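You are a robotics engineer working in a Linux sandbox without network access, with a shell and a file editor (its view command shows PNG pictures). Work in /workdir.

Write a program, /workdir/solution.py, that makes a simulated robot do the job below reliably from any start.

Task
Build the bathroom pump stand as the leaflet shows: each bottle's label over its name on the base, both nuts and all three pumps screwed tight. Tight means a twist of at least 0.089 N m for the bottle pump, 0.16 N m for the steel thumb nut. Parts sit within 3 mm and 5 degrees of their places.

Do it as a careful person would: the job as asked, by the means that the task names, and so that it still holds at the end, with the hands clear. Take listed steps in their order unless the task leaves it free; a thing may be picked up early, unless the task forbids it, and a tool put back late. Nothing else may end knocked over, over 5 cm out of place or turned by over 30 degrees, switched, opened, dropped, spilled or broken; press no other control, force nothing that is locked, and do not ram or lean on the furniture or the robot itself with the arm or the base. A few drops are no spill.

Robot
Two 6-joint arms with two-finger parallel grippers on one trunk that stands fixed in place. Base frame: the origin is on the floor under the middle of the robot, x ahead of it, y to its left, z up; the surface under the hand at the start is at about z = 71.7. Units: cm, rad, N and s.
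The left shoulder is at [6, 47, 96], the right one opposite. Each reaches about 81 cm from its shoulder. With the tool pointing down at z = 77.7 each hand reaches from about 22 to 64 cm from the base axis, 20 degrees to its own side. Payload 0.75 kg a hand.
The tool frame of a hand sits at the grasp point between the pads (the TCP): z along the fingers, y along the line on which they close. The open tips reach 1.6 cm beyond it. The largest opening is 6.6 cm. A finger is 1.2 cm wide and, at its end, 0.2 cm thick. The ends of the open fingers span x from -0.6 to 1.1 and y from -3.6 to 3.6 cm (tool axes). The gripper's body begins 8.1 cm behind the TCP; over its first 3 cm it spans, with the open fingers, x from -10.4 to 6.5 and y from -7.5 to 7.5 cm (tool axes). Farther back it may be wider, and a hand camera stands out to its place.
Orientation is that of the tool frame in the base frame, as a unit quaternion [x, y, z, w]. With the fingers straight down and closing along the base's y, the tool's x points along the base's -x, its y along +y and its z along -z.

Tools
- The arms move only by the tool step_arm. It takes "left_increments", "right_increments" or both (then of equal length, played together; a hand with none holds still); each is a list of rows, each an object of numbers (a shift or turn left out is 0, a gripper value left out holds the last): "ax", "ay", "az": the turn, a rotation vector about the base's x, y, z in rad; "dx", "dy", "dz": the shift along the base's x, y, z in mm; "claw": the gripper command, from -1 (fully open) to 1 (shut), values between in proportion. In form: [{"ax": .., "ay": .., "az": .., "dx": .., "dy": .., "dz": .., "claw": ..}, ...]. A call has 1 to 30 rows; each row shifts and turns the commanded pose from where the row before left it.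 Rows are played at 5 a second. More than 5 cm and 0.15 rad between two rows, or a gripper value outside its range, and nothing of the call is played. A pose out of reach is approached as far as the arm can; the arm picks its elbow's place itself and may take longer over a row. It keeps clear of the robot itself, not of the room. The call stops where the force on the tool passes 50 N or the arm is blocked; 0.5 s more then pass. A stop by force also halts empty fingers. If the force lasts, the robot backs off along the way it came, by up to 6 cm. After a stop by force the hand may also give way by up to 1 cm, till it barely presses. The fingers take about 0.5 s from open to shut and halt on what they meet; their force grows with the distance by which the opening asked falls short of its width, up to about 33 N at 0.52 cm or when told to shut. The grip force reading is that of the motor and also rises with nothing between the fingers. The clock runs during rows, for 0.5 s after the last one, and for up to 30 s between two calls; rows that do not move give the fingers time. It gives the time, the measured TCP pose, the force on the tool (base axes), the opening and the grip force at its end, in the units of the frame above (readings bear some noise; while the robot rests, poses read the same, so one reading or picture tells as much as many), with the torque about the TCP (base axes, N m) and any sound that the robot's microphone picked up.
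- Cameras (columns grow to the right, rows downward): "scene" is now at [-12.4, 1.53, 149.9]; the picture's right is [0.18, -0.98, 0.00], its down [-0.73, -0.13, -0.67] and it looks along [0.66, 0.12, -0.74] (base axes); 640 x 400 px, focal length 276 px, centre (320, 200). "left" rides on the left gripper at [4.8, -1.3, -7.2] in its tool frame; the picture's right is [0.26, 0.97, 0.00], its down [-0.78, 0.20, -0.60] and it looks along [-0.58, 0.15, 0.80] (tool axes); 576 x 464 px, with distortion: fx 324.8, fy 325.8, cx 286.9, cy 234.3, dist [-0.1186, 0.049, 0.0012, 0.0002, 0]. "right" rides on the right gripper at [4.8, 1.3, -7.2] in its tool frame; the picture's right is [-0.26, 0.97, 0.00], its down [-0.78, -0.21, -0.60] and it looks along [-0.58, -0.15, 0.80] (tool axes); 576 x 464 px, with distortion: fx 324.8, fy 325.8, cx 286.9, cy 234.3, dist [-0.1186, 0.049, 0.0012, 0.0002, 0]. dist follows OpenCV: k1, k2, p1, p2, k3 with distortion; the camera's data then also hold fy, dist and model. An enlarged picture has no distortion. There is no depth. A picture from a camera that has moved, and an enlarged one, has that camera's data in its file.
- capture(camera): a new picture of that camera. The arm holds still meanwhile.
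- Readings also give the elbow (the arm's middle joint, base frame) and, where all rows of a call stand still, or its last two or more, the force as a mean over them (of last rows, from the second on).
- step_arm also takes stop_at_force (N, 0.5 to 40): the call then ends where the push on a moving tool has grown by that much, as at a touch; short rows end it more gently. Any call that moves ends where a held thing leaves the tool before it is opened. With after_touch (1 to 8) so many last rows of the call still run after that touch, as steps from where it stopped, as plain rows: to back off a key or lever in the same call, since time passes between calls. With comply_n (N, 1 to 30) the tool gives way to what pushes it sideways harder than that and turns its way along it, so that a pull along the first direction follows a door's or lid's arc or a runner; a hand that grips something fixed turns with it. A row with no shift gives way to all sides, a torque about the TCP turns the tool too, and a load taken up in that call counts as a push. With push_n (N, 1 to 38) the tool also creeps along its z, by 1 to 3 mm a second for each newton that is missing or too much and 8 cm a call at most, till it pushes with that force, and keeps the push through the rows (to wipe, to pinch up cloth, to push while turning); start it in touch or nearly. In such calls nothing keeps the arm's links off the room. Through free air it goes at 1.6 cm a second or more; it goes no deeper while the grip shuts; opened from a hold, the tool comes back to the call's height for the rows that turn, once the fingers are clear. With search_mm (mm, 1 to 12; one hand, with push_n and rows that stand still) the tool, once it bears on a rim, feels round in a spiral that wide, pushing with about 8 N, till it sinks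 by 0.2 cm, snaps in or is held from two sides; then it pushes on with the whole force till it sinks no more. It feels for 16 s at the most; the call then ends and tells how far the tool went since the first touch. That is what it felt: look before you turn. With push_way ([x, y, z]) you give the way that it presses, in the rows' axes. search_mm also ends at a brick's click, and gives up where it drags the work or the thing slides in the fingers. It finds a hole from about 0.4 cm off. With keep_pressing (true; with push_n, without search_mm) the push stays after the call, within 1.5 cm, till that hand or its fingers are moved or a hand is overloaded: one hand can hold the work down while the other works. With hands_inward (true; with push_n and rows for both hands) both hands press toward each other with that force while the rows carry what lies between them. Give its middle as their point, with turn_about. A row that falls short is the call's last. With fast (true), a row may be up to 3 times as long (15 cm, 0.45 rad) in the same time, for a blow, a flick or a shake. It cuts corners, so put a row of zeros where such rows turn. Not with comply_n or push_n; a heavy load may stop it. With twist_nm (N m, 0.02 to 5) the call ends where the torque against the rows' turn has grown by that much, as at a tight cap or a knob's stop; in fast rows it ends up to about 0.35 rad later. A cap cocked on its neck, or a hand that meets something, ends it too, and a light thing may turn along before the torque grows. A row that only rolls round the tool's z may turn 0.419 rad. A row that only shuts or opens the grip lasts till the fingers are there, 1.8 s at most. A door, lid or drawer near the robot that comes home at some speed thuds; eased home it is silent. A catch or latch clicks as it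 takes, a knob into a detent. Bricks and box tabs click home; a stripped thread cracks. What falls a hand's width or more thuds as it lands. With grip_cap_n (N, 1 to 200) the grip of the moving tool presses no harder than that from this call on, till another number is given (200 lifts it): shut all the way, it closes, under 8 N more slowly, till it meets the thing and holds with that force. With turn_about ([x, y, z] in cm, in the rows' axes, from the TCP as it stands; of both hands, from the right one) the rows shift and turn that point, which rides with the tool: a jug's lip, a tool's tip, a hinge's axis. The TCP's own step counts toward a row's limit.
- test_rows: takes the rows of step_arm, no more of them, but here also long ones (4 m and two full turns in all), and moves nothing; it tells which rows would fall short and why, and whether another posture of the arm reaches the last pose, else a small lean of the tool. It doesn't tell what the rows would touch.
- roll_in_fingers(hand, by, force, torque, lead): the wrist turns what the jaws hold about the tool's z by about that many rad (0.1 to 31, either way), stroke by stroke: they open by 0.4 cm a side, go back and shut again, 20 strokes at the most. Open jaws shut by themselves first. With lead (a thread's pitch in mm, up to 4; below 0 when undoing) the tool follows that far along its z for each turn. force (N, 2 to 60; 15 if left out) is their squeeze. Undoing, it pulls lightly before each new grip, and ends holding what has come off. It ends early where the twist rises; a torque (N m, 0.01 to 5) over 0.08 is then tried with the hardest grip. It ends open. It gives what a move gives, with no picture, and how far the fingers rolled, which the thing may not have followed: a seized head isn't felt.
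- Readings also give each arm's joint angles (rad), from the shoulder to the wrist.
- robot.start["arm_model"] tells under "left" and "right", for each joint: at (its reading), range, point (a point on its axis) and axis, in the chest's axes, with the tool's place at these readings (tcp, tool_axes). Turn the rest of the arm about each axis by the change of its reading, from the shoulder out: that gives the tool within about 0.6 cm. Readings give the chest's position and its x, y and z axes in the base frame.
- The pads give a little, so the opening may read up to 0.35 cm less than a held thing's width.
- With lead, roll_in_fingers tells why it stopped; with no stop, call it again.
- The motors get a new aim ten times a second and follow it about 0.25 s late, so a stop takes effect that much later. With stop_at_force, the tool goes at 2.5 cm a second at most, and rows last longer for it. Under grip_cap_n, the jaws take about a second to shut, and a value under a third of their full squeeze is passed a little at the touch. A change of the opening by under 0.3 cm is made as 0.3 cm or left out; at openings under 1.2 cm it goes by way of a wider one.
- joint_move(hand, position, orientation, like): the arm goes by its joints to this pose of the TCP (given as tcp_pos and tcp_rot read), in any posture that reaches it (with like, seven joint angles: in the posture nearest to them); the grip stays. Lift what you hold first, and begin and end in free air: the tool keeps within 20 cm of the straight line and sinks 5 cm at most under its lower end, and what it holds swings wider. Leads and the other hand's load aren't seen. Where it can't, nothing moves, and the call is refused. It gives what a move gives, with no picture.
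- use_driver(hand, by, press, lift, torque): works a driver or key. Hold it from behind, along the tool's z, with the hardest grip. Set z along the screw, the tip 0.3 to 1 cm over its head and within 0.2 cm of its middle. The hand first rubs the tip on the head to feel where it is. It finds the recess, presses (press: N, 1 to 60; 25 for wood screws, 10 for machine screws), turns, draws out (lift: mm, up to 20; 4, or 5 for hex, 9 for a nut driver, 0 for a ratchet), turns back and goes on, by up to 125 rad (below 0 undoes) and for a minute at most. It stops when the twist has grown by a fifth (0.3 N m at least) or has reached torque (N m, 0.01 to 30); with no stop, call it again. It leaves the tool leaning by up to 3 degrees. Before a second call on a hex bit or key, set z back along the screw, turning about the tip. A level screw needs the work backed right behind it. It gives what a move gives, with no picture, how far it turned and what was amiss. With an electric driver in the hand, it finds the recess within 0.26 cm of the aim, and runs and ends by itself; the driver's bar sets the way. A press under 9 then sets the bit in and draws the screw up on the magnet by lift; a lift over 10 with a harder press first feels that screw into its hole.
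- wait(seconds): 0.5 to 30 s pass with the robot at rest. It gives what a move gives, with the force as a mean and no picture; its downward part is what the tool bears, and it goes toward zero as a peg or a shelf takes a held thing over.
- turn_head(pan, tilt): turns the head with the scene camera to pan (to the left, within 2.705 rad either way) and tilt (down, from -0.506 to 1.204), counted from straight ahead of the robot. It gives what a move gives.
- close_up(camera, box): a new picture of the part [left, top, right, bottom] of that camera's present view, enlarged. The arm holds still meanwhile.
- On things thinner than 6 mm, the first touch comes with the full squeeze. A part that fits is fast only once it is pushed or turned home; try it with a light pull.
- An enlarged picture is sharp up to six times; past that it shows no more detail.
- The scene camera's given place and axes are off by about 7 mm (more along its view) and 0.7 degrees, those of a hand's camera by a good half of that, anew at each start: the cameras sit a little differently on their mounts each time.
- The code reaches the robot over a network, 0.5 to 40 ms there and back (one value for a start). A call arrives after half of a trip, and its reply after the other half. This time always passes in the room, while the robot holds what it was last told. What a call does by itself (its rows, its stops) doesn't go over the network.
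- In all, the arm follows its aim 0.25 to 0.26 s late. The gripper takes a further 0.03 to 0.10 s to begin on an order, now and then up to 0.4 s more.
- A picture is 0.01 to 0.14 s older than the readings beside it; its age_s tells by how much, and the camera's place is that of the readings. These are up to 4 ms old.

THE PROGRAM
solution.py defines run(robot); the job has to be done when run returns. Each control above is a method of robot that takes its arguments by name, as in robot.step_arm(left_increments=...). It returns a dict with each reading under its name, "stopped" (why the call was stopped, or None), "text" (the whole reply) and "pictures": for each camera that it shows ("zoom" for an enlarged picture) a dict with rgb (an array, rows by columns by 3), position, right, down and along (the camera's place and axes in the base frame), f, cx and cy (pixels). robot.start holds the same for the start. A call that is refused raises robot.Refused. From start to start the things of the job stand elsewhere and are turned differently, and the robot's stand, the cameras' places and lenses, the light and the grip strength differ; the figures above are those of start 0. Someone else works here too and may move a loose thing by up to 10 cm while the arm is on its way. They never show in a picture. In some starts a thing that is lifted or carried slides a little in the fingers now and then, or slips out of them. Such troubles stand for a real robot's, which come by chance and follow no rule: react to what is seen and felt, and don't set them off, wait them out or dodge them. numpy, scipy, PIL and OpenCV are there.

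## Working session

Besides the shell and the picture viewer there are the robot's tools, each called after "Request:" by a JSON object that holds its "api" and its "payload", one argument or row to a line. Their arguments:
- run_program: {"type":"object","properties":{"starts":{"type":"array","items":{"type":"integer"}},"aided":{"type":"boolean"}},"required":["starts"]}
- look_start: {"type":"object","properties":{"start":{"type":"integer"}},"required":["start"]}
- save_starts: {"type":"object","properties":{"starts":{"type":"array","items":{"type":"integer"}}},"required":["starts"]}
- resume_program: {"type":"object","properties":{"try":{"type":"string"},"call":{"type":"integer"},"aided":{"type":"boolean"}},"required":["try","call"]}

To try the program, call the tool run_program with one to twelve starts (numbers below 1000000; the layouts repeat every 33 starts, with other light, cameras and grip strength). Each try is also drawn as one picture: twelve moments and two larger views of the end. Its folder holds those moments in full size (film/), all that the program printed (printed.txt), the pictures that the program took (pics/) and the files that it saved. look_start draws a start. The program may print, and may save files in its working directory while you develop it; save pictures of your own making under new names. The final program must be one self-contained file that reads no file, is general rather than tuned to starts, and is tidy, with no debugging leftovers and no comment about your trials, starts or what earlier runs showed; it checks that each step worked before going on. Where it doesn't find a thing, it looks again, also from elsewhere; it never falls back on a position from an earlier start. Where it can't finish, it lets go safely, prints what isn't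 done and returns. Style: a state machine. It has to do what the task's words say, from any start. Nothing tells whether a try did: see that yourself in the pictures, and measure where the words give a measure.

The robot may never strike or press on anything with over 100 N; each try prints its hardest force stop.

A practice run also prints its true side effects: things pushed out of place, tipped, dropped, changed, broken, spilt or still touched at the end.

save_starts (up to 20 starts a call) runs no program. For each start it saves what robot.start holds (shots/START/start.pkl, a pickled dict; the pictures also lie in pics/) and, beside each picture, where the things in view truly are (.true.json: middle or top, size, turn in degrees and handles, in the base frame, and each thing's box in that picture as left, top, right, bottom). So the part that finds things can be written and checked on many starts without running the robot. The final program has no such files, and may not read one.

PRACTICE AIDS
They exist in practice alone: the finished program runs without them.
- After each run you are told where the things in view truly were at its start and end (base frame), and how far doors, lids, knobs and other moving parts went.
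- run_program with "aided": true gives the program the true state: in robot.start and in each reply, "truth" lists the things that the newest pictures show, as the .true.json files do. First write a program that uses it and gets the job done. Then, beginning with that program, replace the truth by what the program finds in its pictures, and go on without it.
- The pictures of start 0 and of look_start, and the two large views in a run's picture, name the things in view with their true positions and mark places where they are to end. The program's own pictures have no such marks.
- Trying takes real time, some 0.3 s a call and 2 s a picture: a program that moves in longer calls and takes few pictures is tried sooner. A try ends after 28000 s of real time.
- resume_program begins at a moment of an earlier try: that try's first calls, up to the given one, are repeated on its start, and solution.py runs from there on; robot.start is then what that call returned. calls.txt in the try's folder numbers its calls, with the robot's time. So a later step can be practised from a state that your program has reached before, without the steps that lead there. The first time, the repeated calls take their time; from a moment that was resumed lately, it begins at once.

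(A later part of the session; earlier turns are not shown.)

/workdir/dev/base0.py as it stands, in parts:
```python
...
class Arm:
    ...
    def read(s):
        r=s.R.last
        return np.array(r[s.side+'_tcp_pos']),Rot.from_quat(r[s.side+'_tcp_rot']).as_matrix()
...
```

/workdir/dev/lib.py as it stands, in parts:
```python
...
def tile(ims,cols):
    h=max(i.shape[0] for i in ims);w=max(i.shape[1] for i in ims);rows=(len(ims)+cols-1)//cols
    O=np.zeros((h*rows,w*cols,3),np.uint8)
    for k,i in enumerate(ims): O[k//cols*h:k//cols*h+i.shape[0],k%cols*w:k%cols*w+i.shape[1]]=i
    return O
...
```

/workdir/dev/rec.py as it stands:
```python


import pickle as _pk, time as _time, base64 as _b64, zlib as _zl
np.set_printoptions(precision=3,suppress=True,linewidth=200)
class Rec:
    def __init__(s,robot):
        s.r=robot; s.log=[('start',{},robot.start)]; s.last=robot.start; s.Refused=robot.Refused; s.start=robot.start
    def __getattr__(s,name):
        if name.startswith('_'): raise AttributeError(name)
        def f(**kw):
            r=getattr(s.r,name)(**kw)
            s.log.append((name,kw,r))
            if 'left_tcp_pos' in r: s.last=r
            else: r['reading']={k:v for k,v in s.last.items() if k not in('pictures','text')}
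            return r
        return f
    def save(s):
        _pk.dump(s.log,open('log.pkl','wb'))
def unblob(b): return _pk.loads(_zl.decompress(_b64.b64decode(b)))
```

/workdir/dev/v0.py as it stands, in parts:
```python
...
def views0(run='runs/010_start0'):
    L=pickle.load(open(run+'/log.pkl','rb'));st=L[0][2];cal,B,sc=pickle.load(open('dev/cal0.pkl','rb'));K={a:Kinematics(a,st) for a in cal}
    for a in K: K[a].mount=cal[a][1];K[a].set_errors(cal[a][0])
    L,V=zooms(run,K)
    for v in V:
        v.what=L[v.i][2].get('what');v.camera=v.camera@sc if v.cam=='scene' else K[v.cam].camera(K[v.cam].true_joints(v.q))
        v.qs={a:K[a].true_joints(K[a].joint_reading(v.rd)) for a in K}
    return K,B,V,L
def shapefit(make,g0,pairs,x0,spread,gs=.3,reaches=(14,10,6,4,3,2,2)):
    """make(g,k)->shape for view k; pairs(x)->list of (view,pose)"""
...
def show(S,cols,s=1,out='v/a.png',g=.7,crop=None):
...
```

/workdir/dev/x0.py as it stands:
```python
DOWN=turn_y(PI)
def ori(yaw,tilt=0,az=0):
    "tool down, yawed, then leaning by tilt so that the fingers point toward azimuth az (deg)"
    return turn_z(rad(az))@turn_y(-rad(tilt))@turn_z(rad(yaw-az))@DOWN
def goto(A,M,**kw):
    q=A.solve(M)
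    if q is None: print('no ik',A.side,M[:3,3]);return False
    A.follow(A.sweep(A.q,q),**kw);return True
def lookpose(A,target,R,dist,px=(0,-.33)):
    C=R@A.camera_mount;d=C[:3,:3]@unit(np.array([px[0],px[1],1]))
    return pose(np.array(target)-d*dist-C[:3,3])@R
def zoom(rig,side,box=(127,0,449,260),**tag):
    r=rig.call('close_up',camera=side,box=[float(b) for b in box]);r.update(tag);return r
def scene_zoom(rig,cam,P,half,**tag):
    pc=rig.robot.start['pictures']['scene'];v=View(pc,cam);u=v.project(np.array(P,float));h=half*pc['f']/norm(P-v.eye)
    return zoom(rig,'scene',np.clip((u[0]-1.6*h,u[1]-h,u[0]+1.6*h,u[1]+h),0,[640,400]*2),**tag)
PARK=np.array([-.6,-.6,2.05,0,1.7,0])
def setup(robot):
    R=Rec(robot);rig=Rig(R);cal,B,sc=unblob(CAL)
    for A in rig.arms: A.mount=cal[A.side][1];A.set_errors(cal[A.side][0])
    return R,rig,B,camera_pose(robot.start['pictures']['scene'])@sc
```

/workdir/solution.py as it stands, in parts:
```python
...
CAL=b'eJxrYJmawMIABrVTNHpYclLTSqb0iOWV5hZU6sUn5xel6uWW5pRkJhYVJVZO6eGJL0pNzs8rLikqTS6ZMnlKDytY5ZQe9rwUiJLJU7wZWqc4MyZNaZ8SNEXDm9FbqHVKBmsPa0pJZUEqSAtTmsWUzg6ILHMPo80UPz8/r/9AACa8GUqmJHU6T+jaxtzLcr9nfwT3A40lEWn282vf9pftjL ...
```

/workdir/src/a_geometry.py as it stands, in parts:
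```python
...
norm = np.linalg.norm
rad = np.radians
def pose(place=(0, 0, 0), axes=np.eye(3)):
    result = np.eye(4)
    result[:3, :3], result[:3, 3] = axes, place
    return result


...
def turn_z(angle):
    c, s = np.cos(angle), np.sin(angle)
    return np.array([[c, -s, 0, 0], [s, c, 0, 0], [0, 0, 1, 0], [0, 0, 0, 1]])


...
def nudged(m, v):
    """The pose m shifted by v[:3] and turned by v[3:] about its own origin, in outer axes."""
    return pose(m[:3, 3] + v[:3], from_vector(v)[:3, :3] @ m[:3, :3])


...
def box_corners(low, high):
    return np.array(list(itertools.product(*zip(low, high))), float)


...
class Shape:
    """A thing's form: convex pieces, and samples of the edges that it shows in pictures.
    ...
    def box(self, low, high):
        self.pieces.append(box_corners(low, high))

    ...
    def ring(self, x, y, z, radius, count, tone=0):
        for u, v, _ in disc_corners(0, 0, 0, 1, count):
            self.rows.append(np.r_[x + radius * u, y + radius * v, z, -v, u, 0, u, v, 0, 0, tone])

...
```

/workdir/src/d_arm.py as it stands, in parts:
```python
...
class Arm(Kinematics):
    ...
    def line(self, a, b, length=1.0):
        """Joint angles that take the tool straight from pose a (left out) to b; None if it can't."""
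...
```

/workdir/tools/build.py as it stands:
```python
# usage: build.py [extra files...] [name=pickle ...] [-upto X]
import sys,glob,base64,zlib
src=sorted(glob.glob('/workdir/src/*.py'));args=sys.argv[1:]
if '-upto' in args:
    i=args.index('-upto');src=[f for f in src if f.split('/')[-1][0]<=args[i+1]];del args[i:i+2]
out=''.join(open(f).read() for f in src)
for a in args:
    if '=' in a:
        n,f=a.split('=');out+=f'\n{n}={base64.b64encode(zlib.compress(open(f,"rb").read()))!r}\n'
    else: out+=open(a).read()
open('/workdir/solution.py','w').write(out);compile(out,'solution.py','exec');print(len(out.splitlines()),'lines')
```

View /workdir/v/f.png

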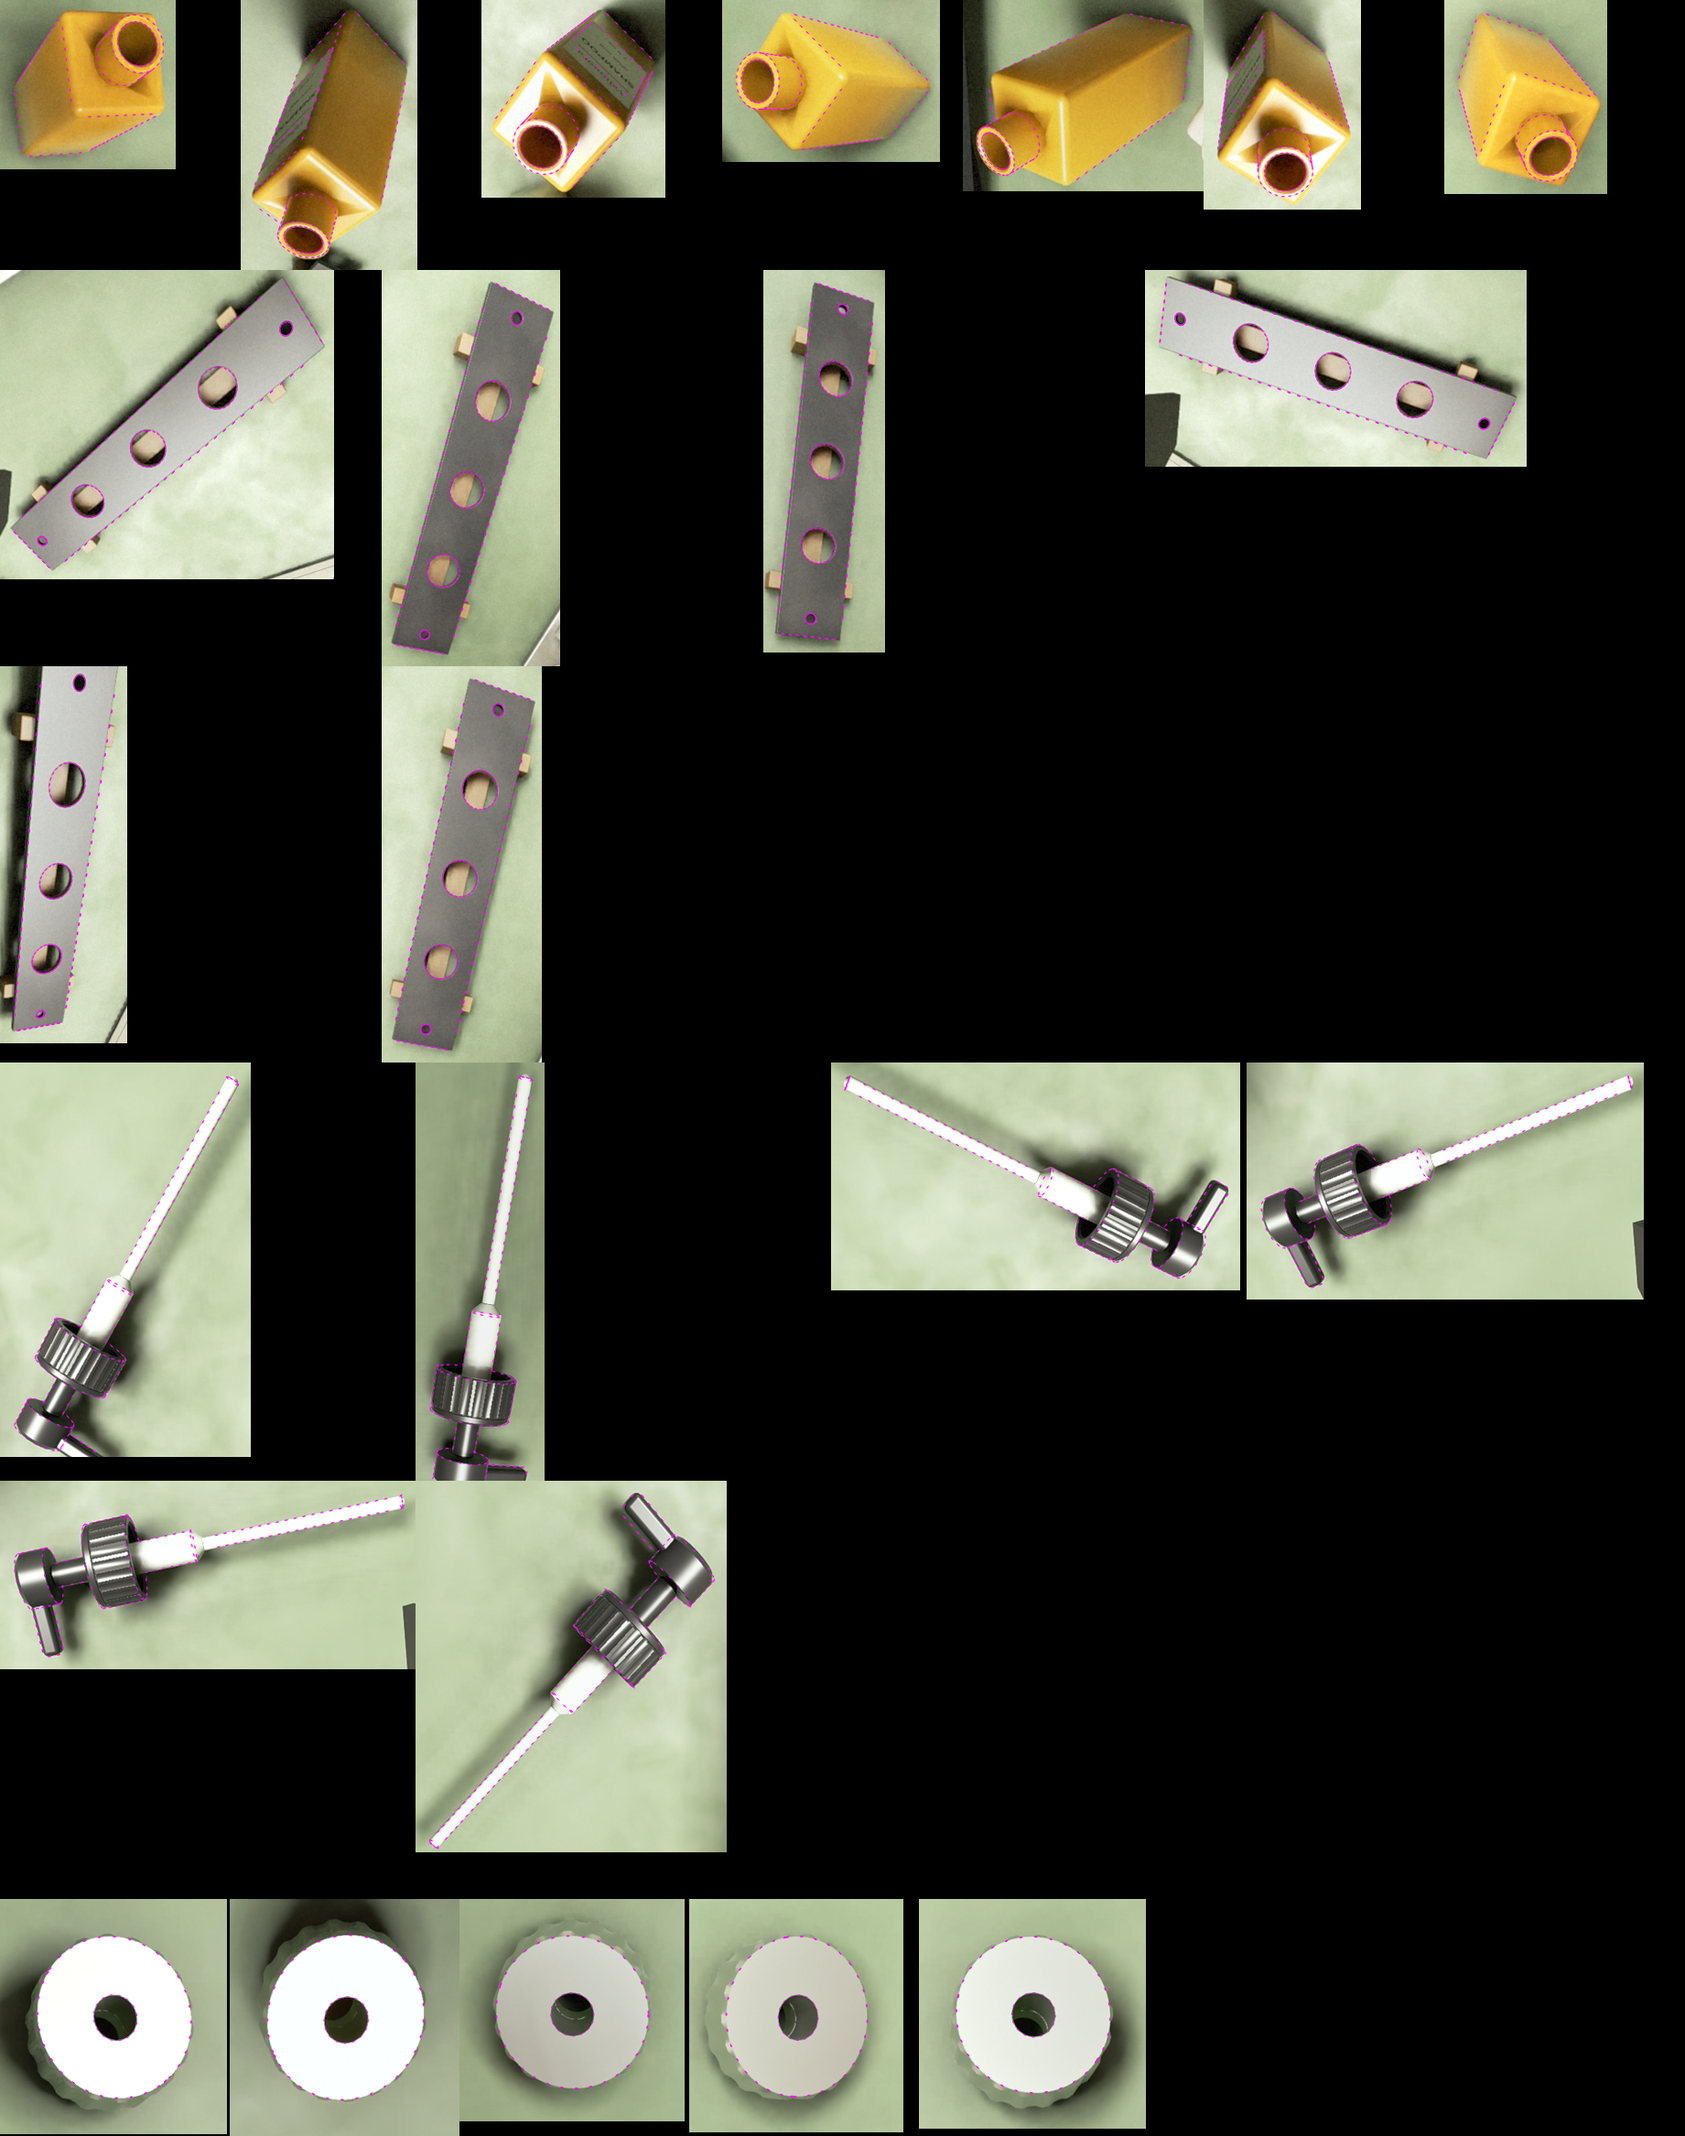

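```bash
cd /workdir
cat > /tmp/t.py <<'E'
exec(open('/workdir/dev/v0.py').read())
K,B,V,L=views0();z=B[2,3];off=B[:3,3]-[29.8,7.2,71.7]
def P(x,y,h,yaw): return pose(np.array([x,y,71.7+h])+off)@turn_z(rad(yaw))
def wire(sh,lo,hi):
    sh.box(lo,hi);C=box_corners(lo,hi);c=C.mean(0)
    for i,j in itertools.combinations(range(8),2):
        if i^j in(1,2,4): sh.line(C[i],C[j],np.sign((C[i]+C[j])/2-c),max(2,int(norm(C[i]-C[j]))))
def holder(g,k):
    sh=Shape();wire(sh,(-g['fx'],-g['fy'],0),(g['fx'],g['fy'],g['ft']));wire(sh,(-g['si'],-g['by'],g['b0']),(g['si'],g['by'],g['top']))
    wire(sh,(g['si'],-g['sy'],g['ft']),(g['so'],g['sy'],g['top']));wire(sh,(-g['so'],-g['sy'],g['ft']),(-g['si'],g['sy'],g['top']))
    for x in(-1,0,1): sh.ring(x*g['p'],0,g['top'],g['r'],16,-1)
    return sh
W=[v for v in V if v.what=='holder']
S=shapefit(holder,dict(fx=11.2,fy=4.5,ft=.8,si=9.8,so=11,by=2.5,sy=2.5,b0=9.6,top=10.8,p=6.25,r=.8),lambda x:[(v,nudged(P(50.1,-17.8,0,-82),x),0) for v in W],np.zeros(6),[.3,.3,.1,.001,.001,.02],reaches=(16,12,8,6,4,3,2))
S+=[(v,P(68.9,18.4,0,-85),(lambda sh:(wire(sh,(-21,-9.65,0),(21,9.65,26.5)),sh)[1])(Shape())) for v in V if v.what=='leaflet']
show(S,4,.8)
im=cv2.imread('v/a.png');ims=[gam(cv2.resize(v.rgb[...,::-1],None,fx=.8,fy=.8),.6) for v in V if v.what=='platform'];im2=tile(ims,4)
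cv2.imwrite('v/a.png',np.vstack([im,cv2.resize(im2,(im.shape[1],im2.shape[0]))]))
E
OMP_NUM_THREADS=1 python3 /tmp/t.py
```

```text
Traceback (most recent call last):
  File "/tmp/t.py", line 14, in <module>
    S=shapefit(holder,dict(fx=11.2,fy=4.5,ft=.8,si=9.8,so=11,by=2.5,sy=2.5,b0=9.6,top=10.8,p=6.25,r=.8),lambda x:[(v,nudged(P(50.1,-17.8,0,-82),x),0) for v in W],np.zeros(6),[.3,.3,.1,.001,.001,.02],reaches=(16,12,8,6,4,3,2))
  File "<string>", line 31, in shapefit
  File "<string>", line 30, in res
IndexError: index 412 is out of bounds for axis 0 with size 412
```

View /workdir/v/a.png

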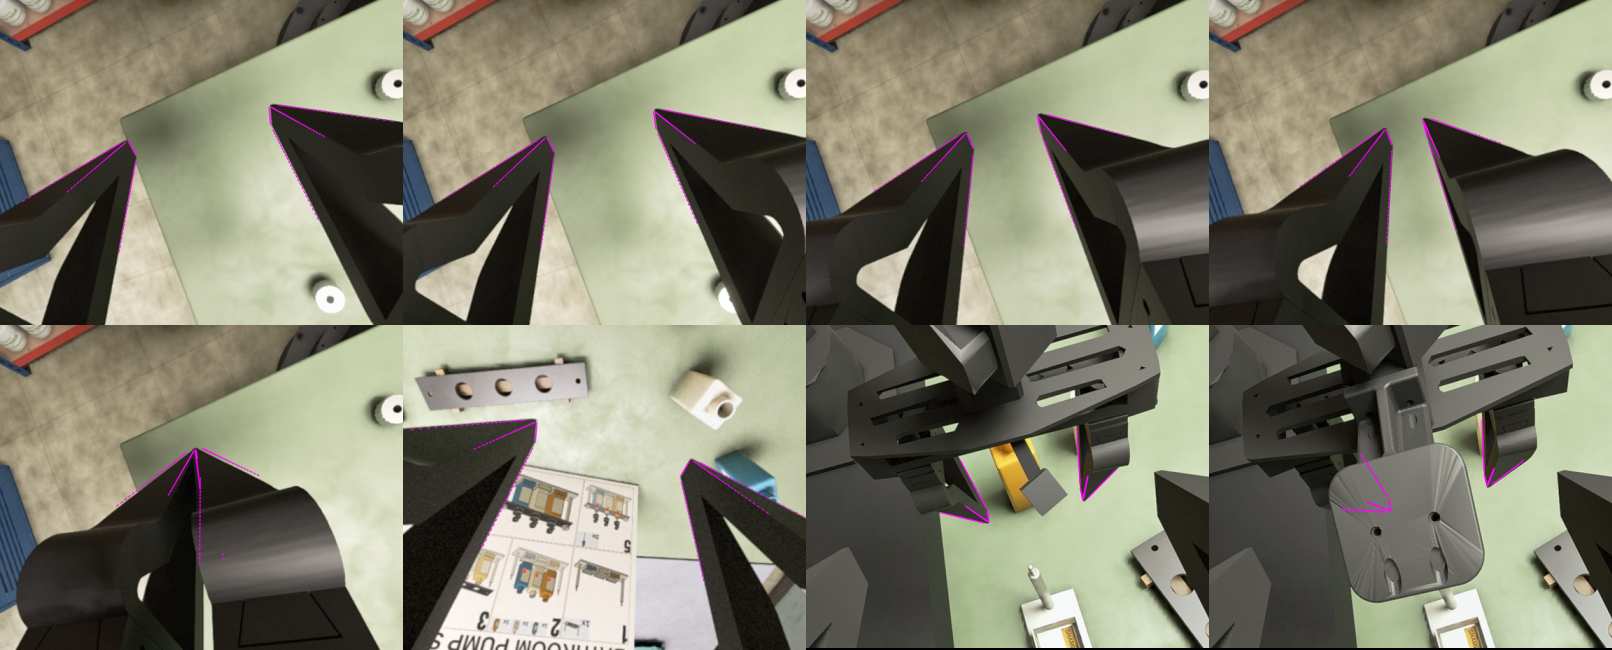

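```bash
cd /workdir && sed -i 's/max(2,int(norm(C\[i\]-C\[j\])))/10/' /tmp/t.py && OMP_NUM_THREADS=1 python3 /tmp/t.py
```

```text
{'fx': 11.29, 'fy': 4.46, 'ft': 0.6, 'si': 10.06, 'so': 11.24, 'by': 2.51, 'sy': 2.49, 'b0': 9.83, 'top': 10.61, 'p': 6.55, 'r': 0.73} inl 0.79 x [-0.01  -0.046  0.073  0.001  0.001 -0.011]Traceback (most recent call last):
  File "/tmp/t.py", line 17, in <module>
    im=cv2.imread('v/a.png');ims=[gam(cv2.resize(v.rgb[...,::-1],None,fx=.8,fy=.8),.6) for v in V if v.what=='platform'];im2=tile(ims,4)
                                                                                                                             ~~~~^^^^^^^
  File "<string>", line 17, in tile
ValueError: max() iterable argument is empty
```

View /workdir/v/a.png

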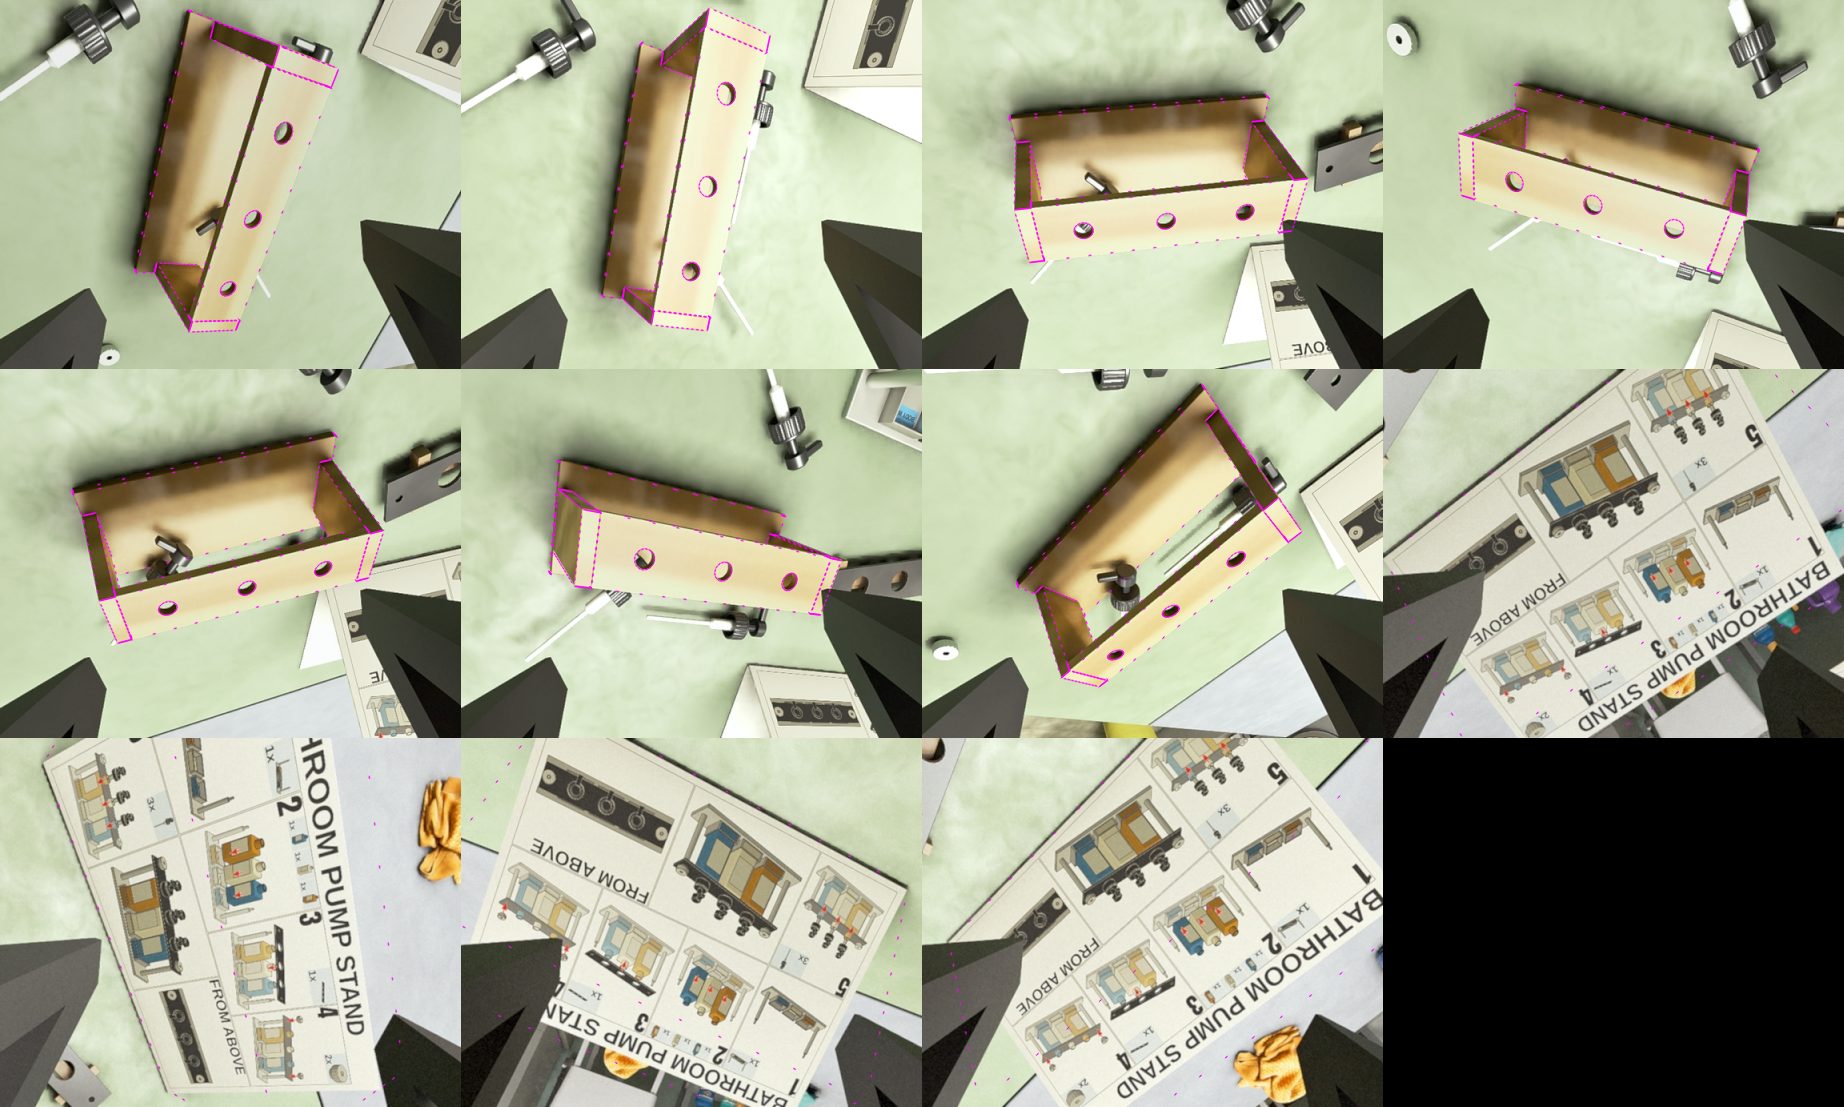

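```bash
cd /workdir && ls -la . src dev tools && wc -l src/*.py
```

```text
.:
total 76
drwxr-xr-x 10 agent agent  4096 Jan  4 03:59 .
drwxr-xr-x 22 root  root   4096 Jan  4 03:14 ..
drwxr-xr-x  2 agent agent  4096 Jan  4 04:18 dev
drwxr-xr-x  2 agent agent  4096 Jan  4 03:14 pics
drwxr-xr-x 33 agent agent  4096 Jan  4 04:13 runs
drwxr-xr-x 22 agent agent  4096 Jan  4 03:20 shots
-rw-r--r--  1 agent agent 30862 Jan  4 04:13 solution.py
drwxr-xr-x  2 agent agent  4096 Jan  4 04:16 src
drwxr-xr-x  3 agent agent  4096 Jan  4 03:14 start0
drwxr-xr-x  2 agent agent  4096 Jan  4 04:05 tools
drwxr-xr-x  2 agent agent  4096 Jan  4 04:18 v

dev:
total 120
drwxr-xr-x  2 agent agent 4096 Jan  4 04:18 .
drwxr-xr-x 10 agent agent 4096 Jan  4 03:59 ..
-rw-r--r--  1 agent agent 1889 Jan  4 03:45 a_cal.py
-rw-r--r--  1 agent agent 1866 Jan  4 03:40 a_fric.py
-rw-r--r--  1 agent agent  765 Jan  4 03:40 a_fric2.py
-rw-r--r--  1 agent agent 2355 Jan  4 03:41 a_fric3.py
-rw-r--r--  1 agent agent 2643 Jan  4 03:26 base0.py
-rw-r--r--  1 agent agent 1131 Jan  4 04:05 cal0.pkl
-rw-r--r--  1 agent agent 1120 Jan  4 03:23 e1.py
-rw-r--r--  1 agent agent 1629 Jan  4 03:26 e2.py
-rw-r--r--  1 agent agent 1355 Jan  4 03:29 e3.py
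-rw-r--r--  1 agent agent 1377 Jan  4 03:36 e4.py
-rw-r--r--  1 agent agent 1273 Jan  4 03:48 e5.py
-rw-r--r--  1 agent agent 2677 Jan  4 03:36 kin0.py
-rw-r--r--  1 agent agent 1299 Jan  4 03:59 lib.py
-rw-r--r--  1 agent agent 2043 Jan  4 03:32 m_base.py
-rw-r--r--  1 agent agent  395 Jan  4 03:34 m_base2.py
-rw-r--r--  1 agent agent 1212 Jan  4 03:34 m_base3.py
-rw-r--r--  1 agent agent 2625 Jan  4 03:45 m_cal.py
-rw-r--r--  1 agent agent  668 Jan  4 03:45 m_cal2.py
-rw-r--r--  1 agent agent 3882 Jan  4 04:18 m_parts.py
-rw-r--r--  1 agent agent  704 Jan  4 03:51 mosaic.py
-rw-r--r--  1 agent agent  776 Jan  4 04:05 rec.py
-rw-r--r--  1 agent agent 1865 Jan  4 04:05 t_cal.py
-rw-r--r--  1 agent agent 3022 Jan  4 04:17 v0.py
-rw-r--r--  1 agent agent 7045 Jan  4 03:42 vis0.py
-rw-r--r--  1 agent agent 1149 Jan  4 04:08 x0.py
-rw-r--r--  1 agent agent 2784 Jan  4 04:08 x1.py
-rw-r--r--  1 agent agent 1133 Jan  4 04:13 x2.py

src:
total 40
drwxr-xr-x  2 agent agent  4096 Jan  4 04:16 .
drwxr-xr-x 10 agent agent  4096 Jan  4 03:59 ..
-rw-r--r--  1 agent agent  7974 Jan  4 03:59 a_geometry.py
-rw-r--r--  1 agent agent  1583 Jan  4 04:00 b_parts.py
-rw-r--r--  1 agent agent  5902 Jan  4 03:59 c_view.py
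-rw-r--r--  1 agent agent 11177 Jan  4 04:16 d_arm.py

tools:
total 24
drwxr-xr-x  2 agent agent 4096 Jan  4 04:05 .
drwxr-xr-x 10 agent agent 4096 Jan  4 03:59 ..
-rw-r--r--  1 agent agent  585 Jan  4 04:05 build.py
-rw-r--r--  1 agent agent  762 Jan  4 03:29 crop.py
-rw-r--r--  1 agent agent  859 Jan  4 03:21 lay.py
-rw-r--r--  1 agent agent  657 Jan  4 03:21 mont.py
  215 src/a_geometry.py
   35 src/b_parts.py
  116 src/c_view.py
  248 src/d_arm.py
  614 total
```

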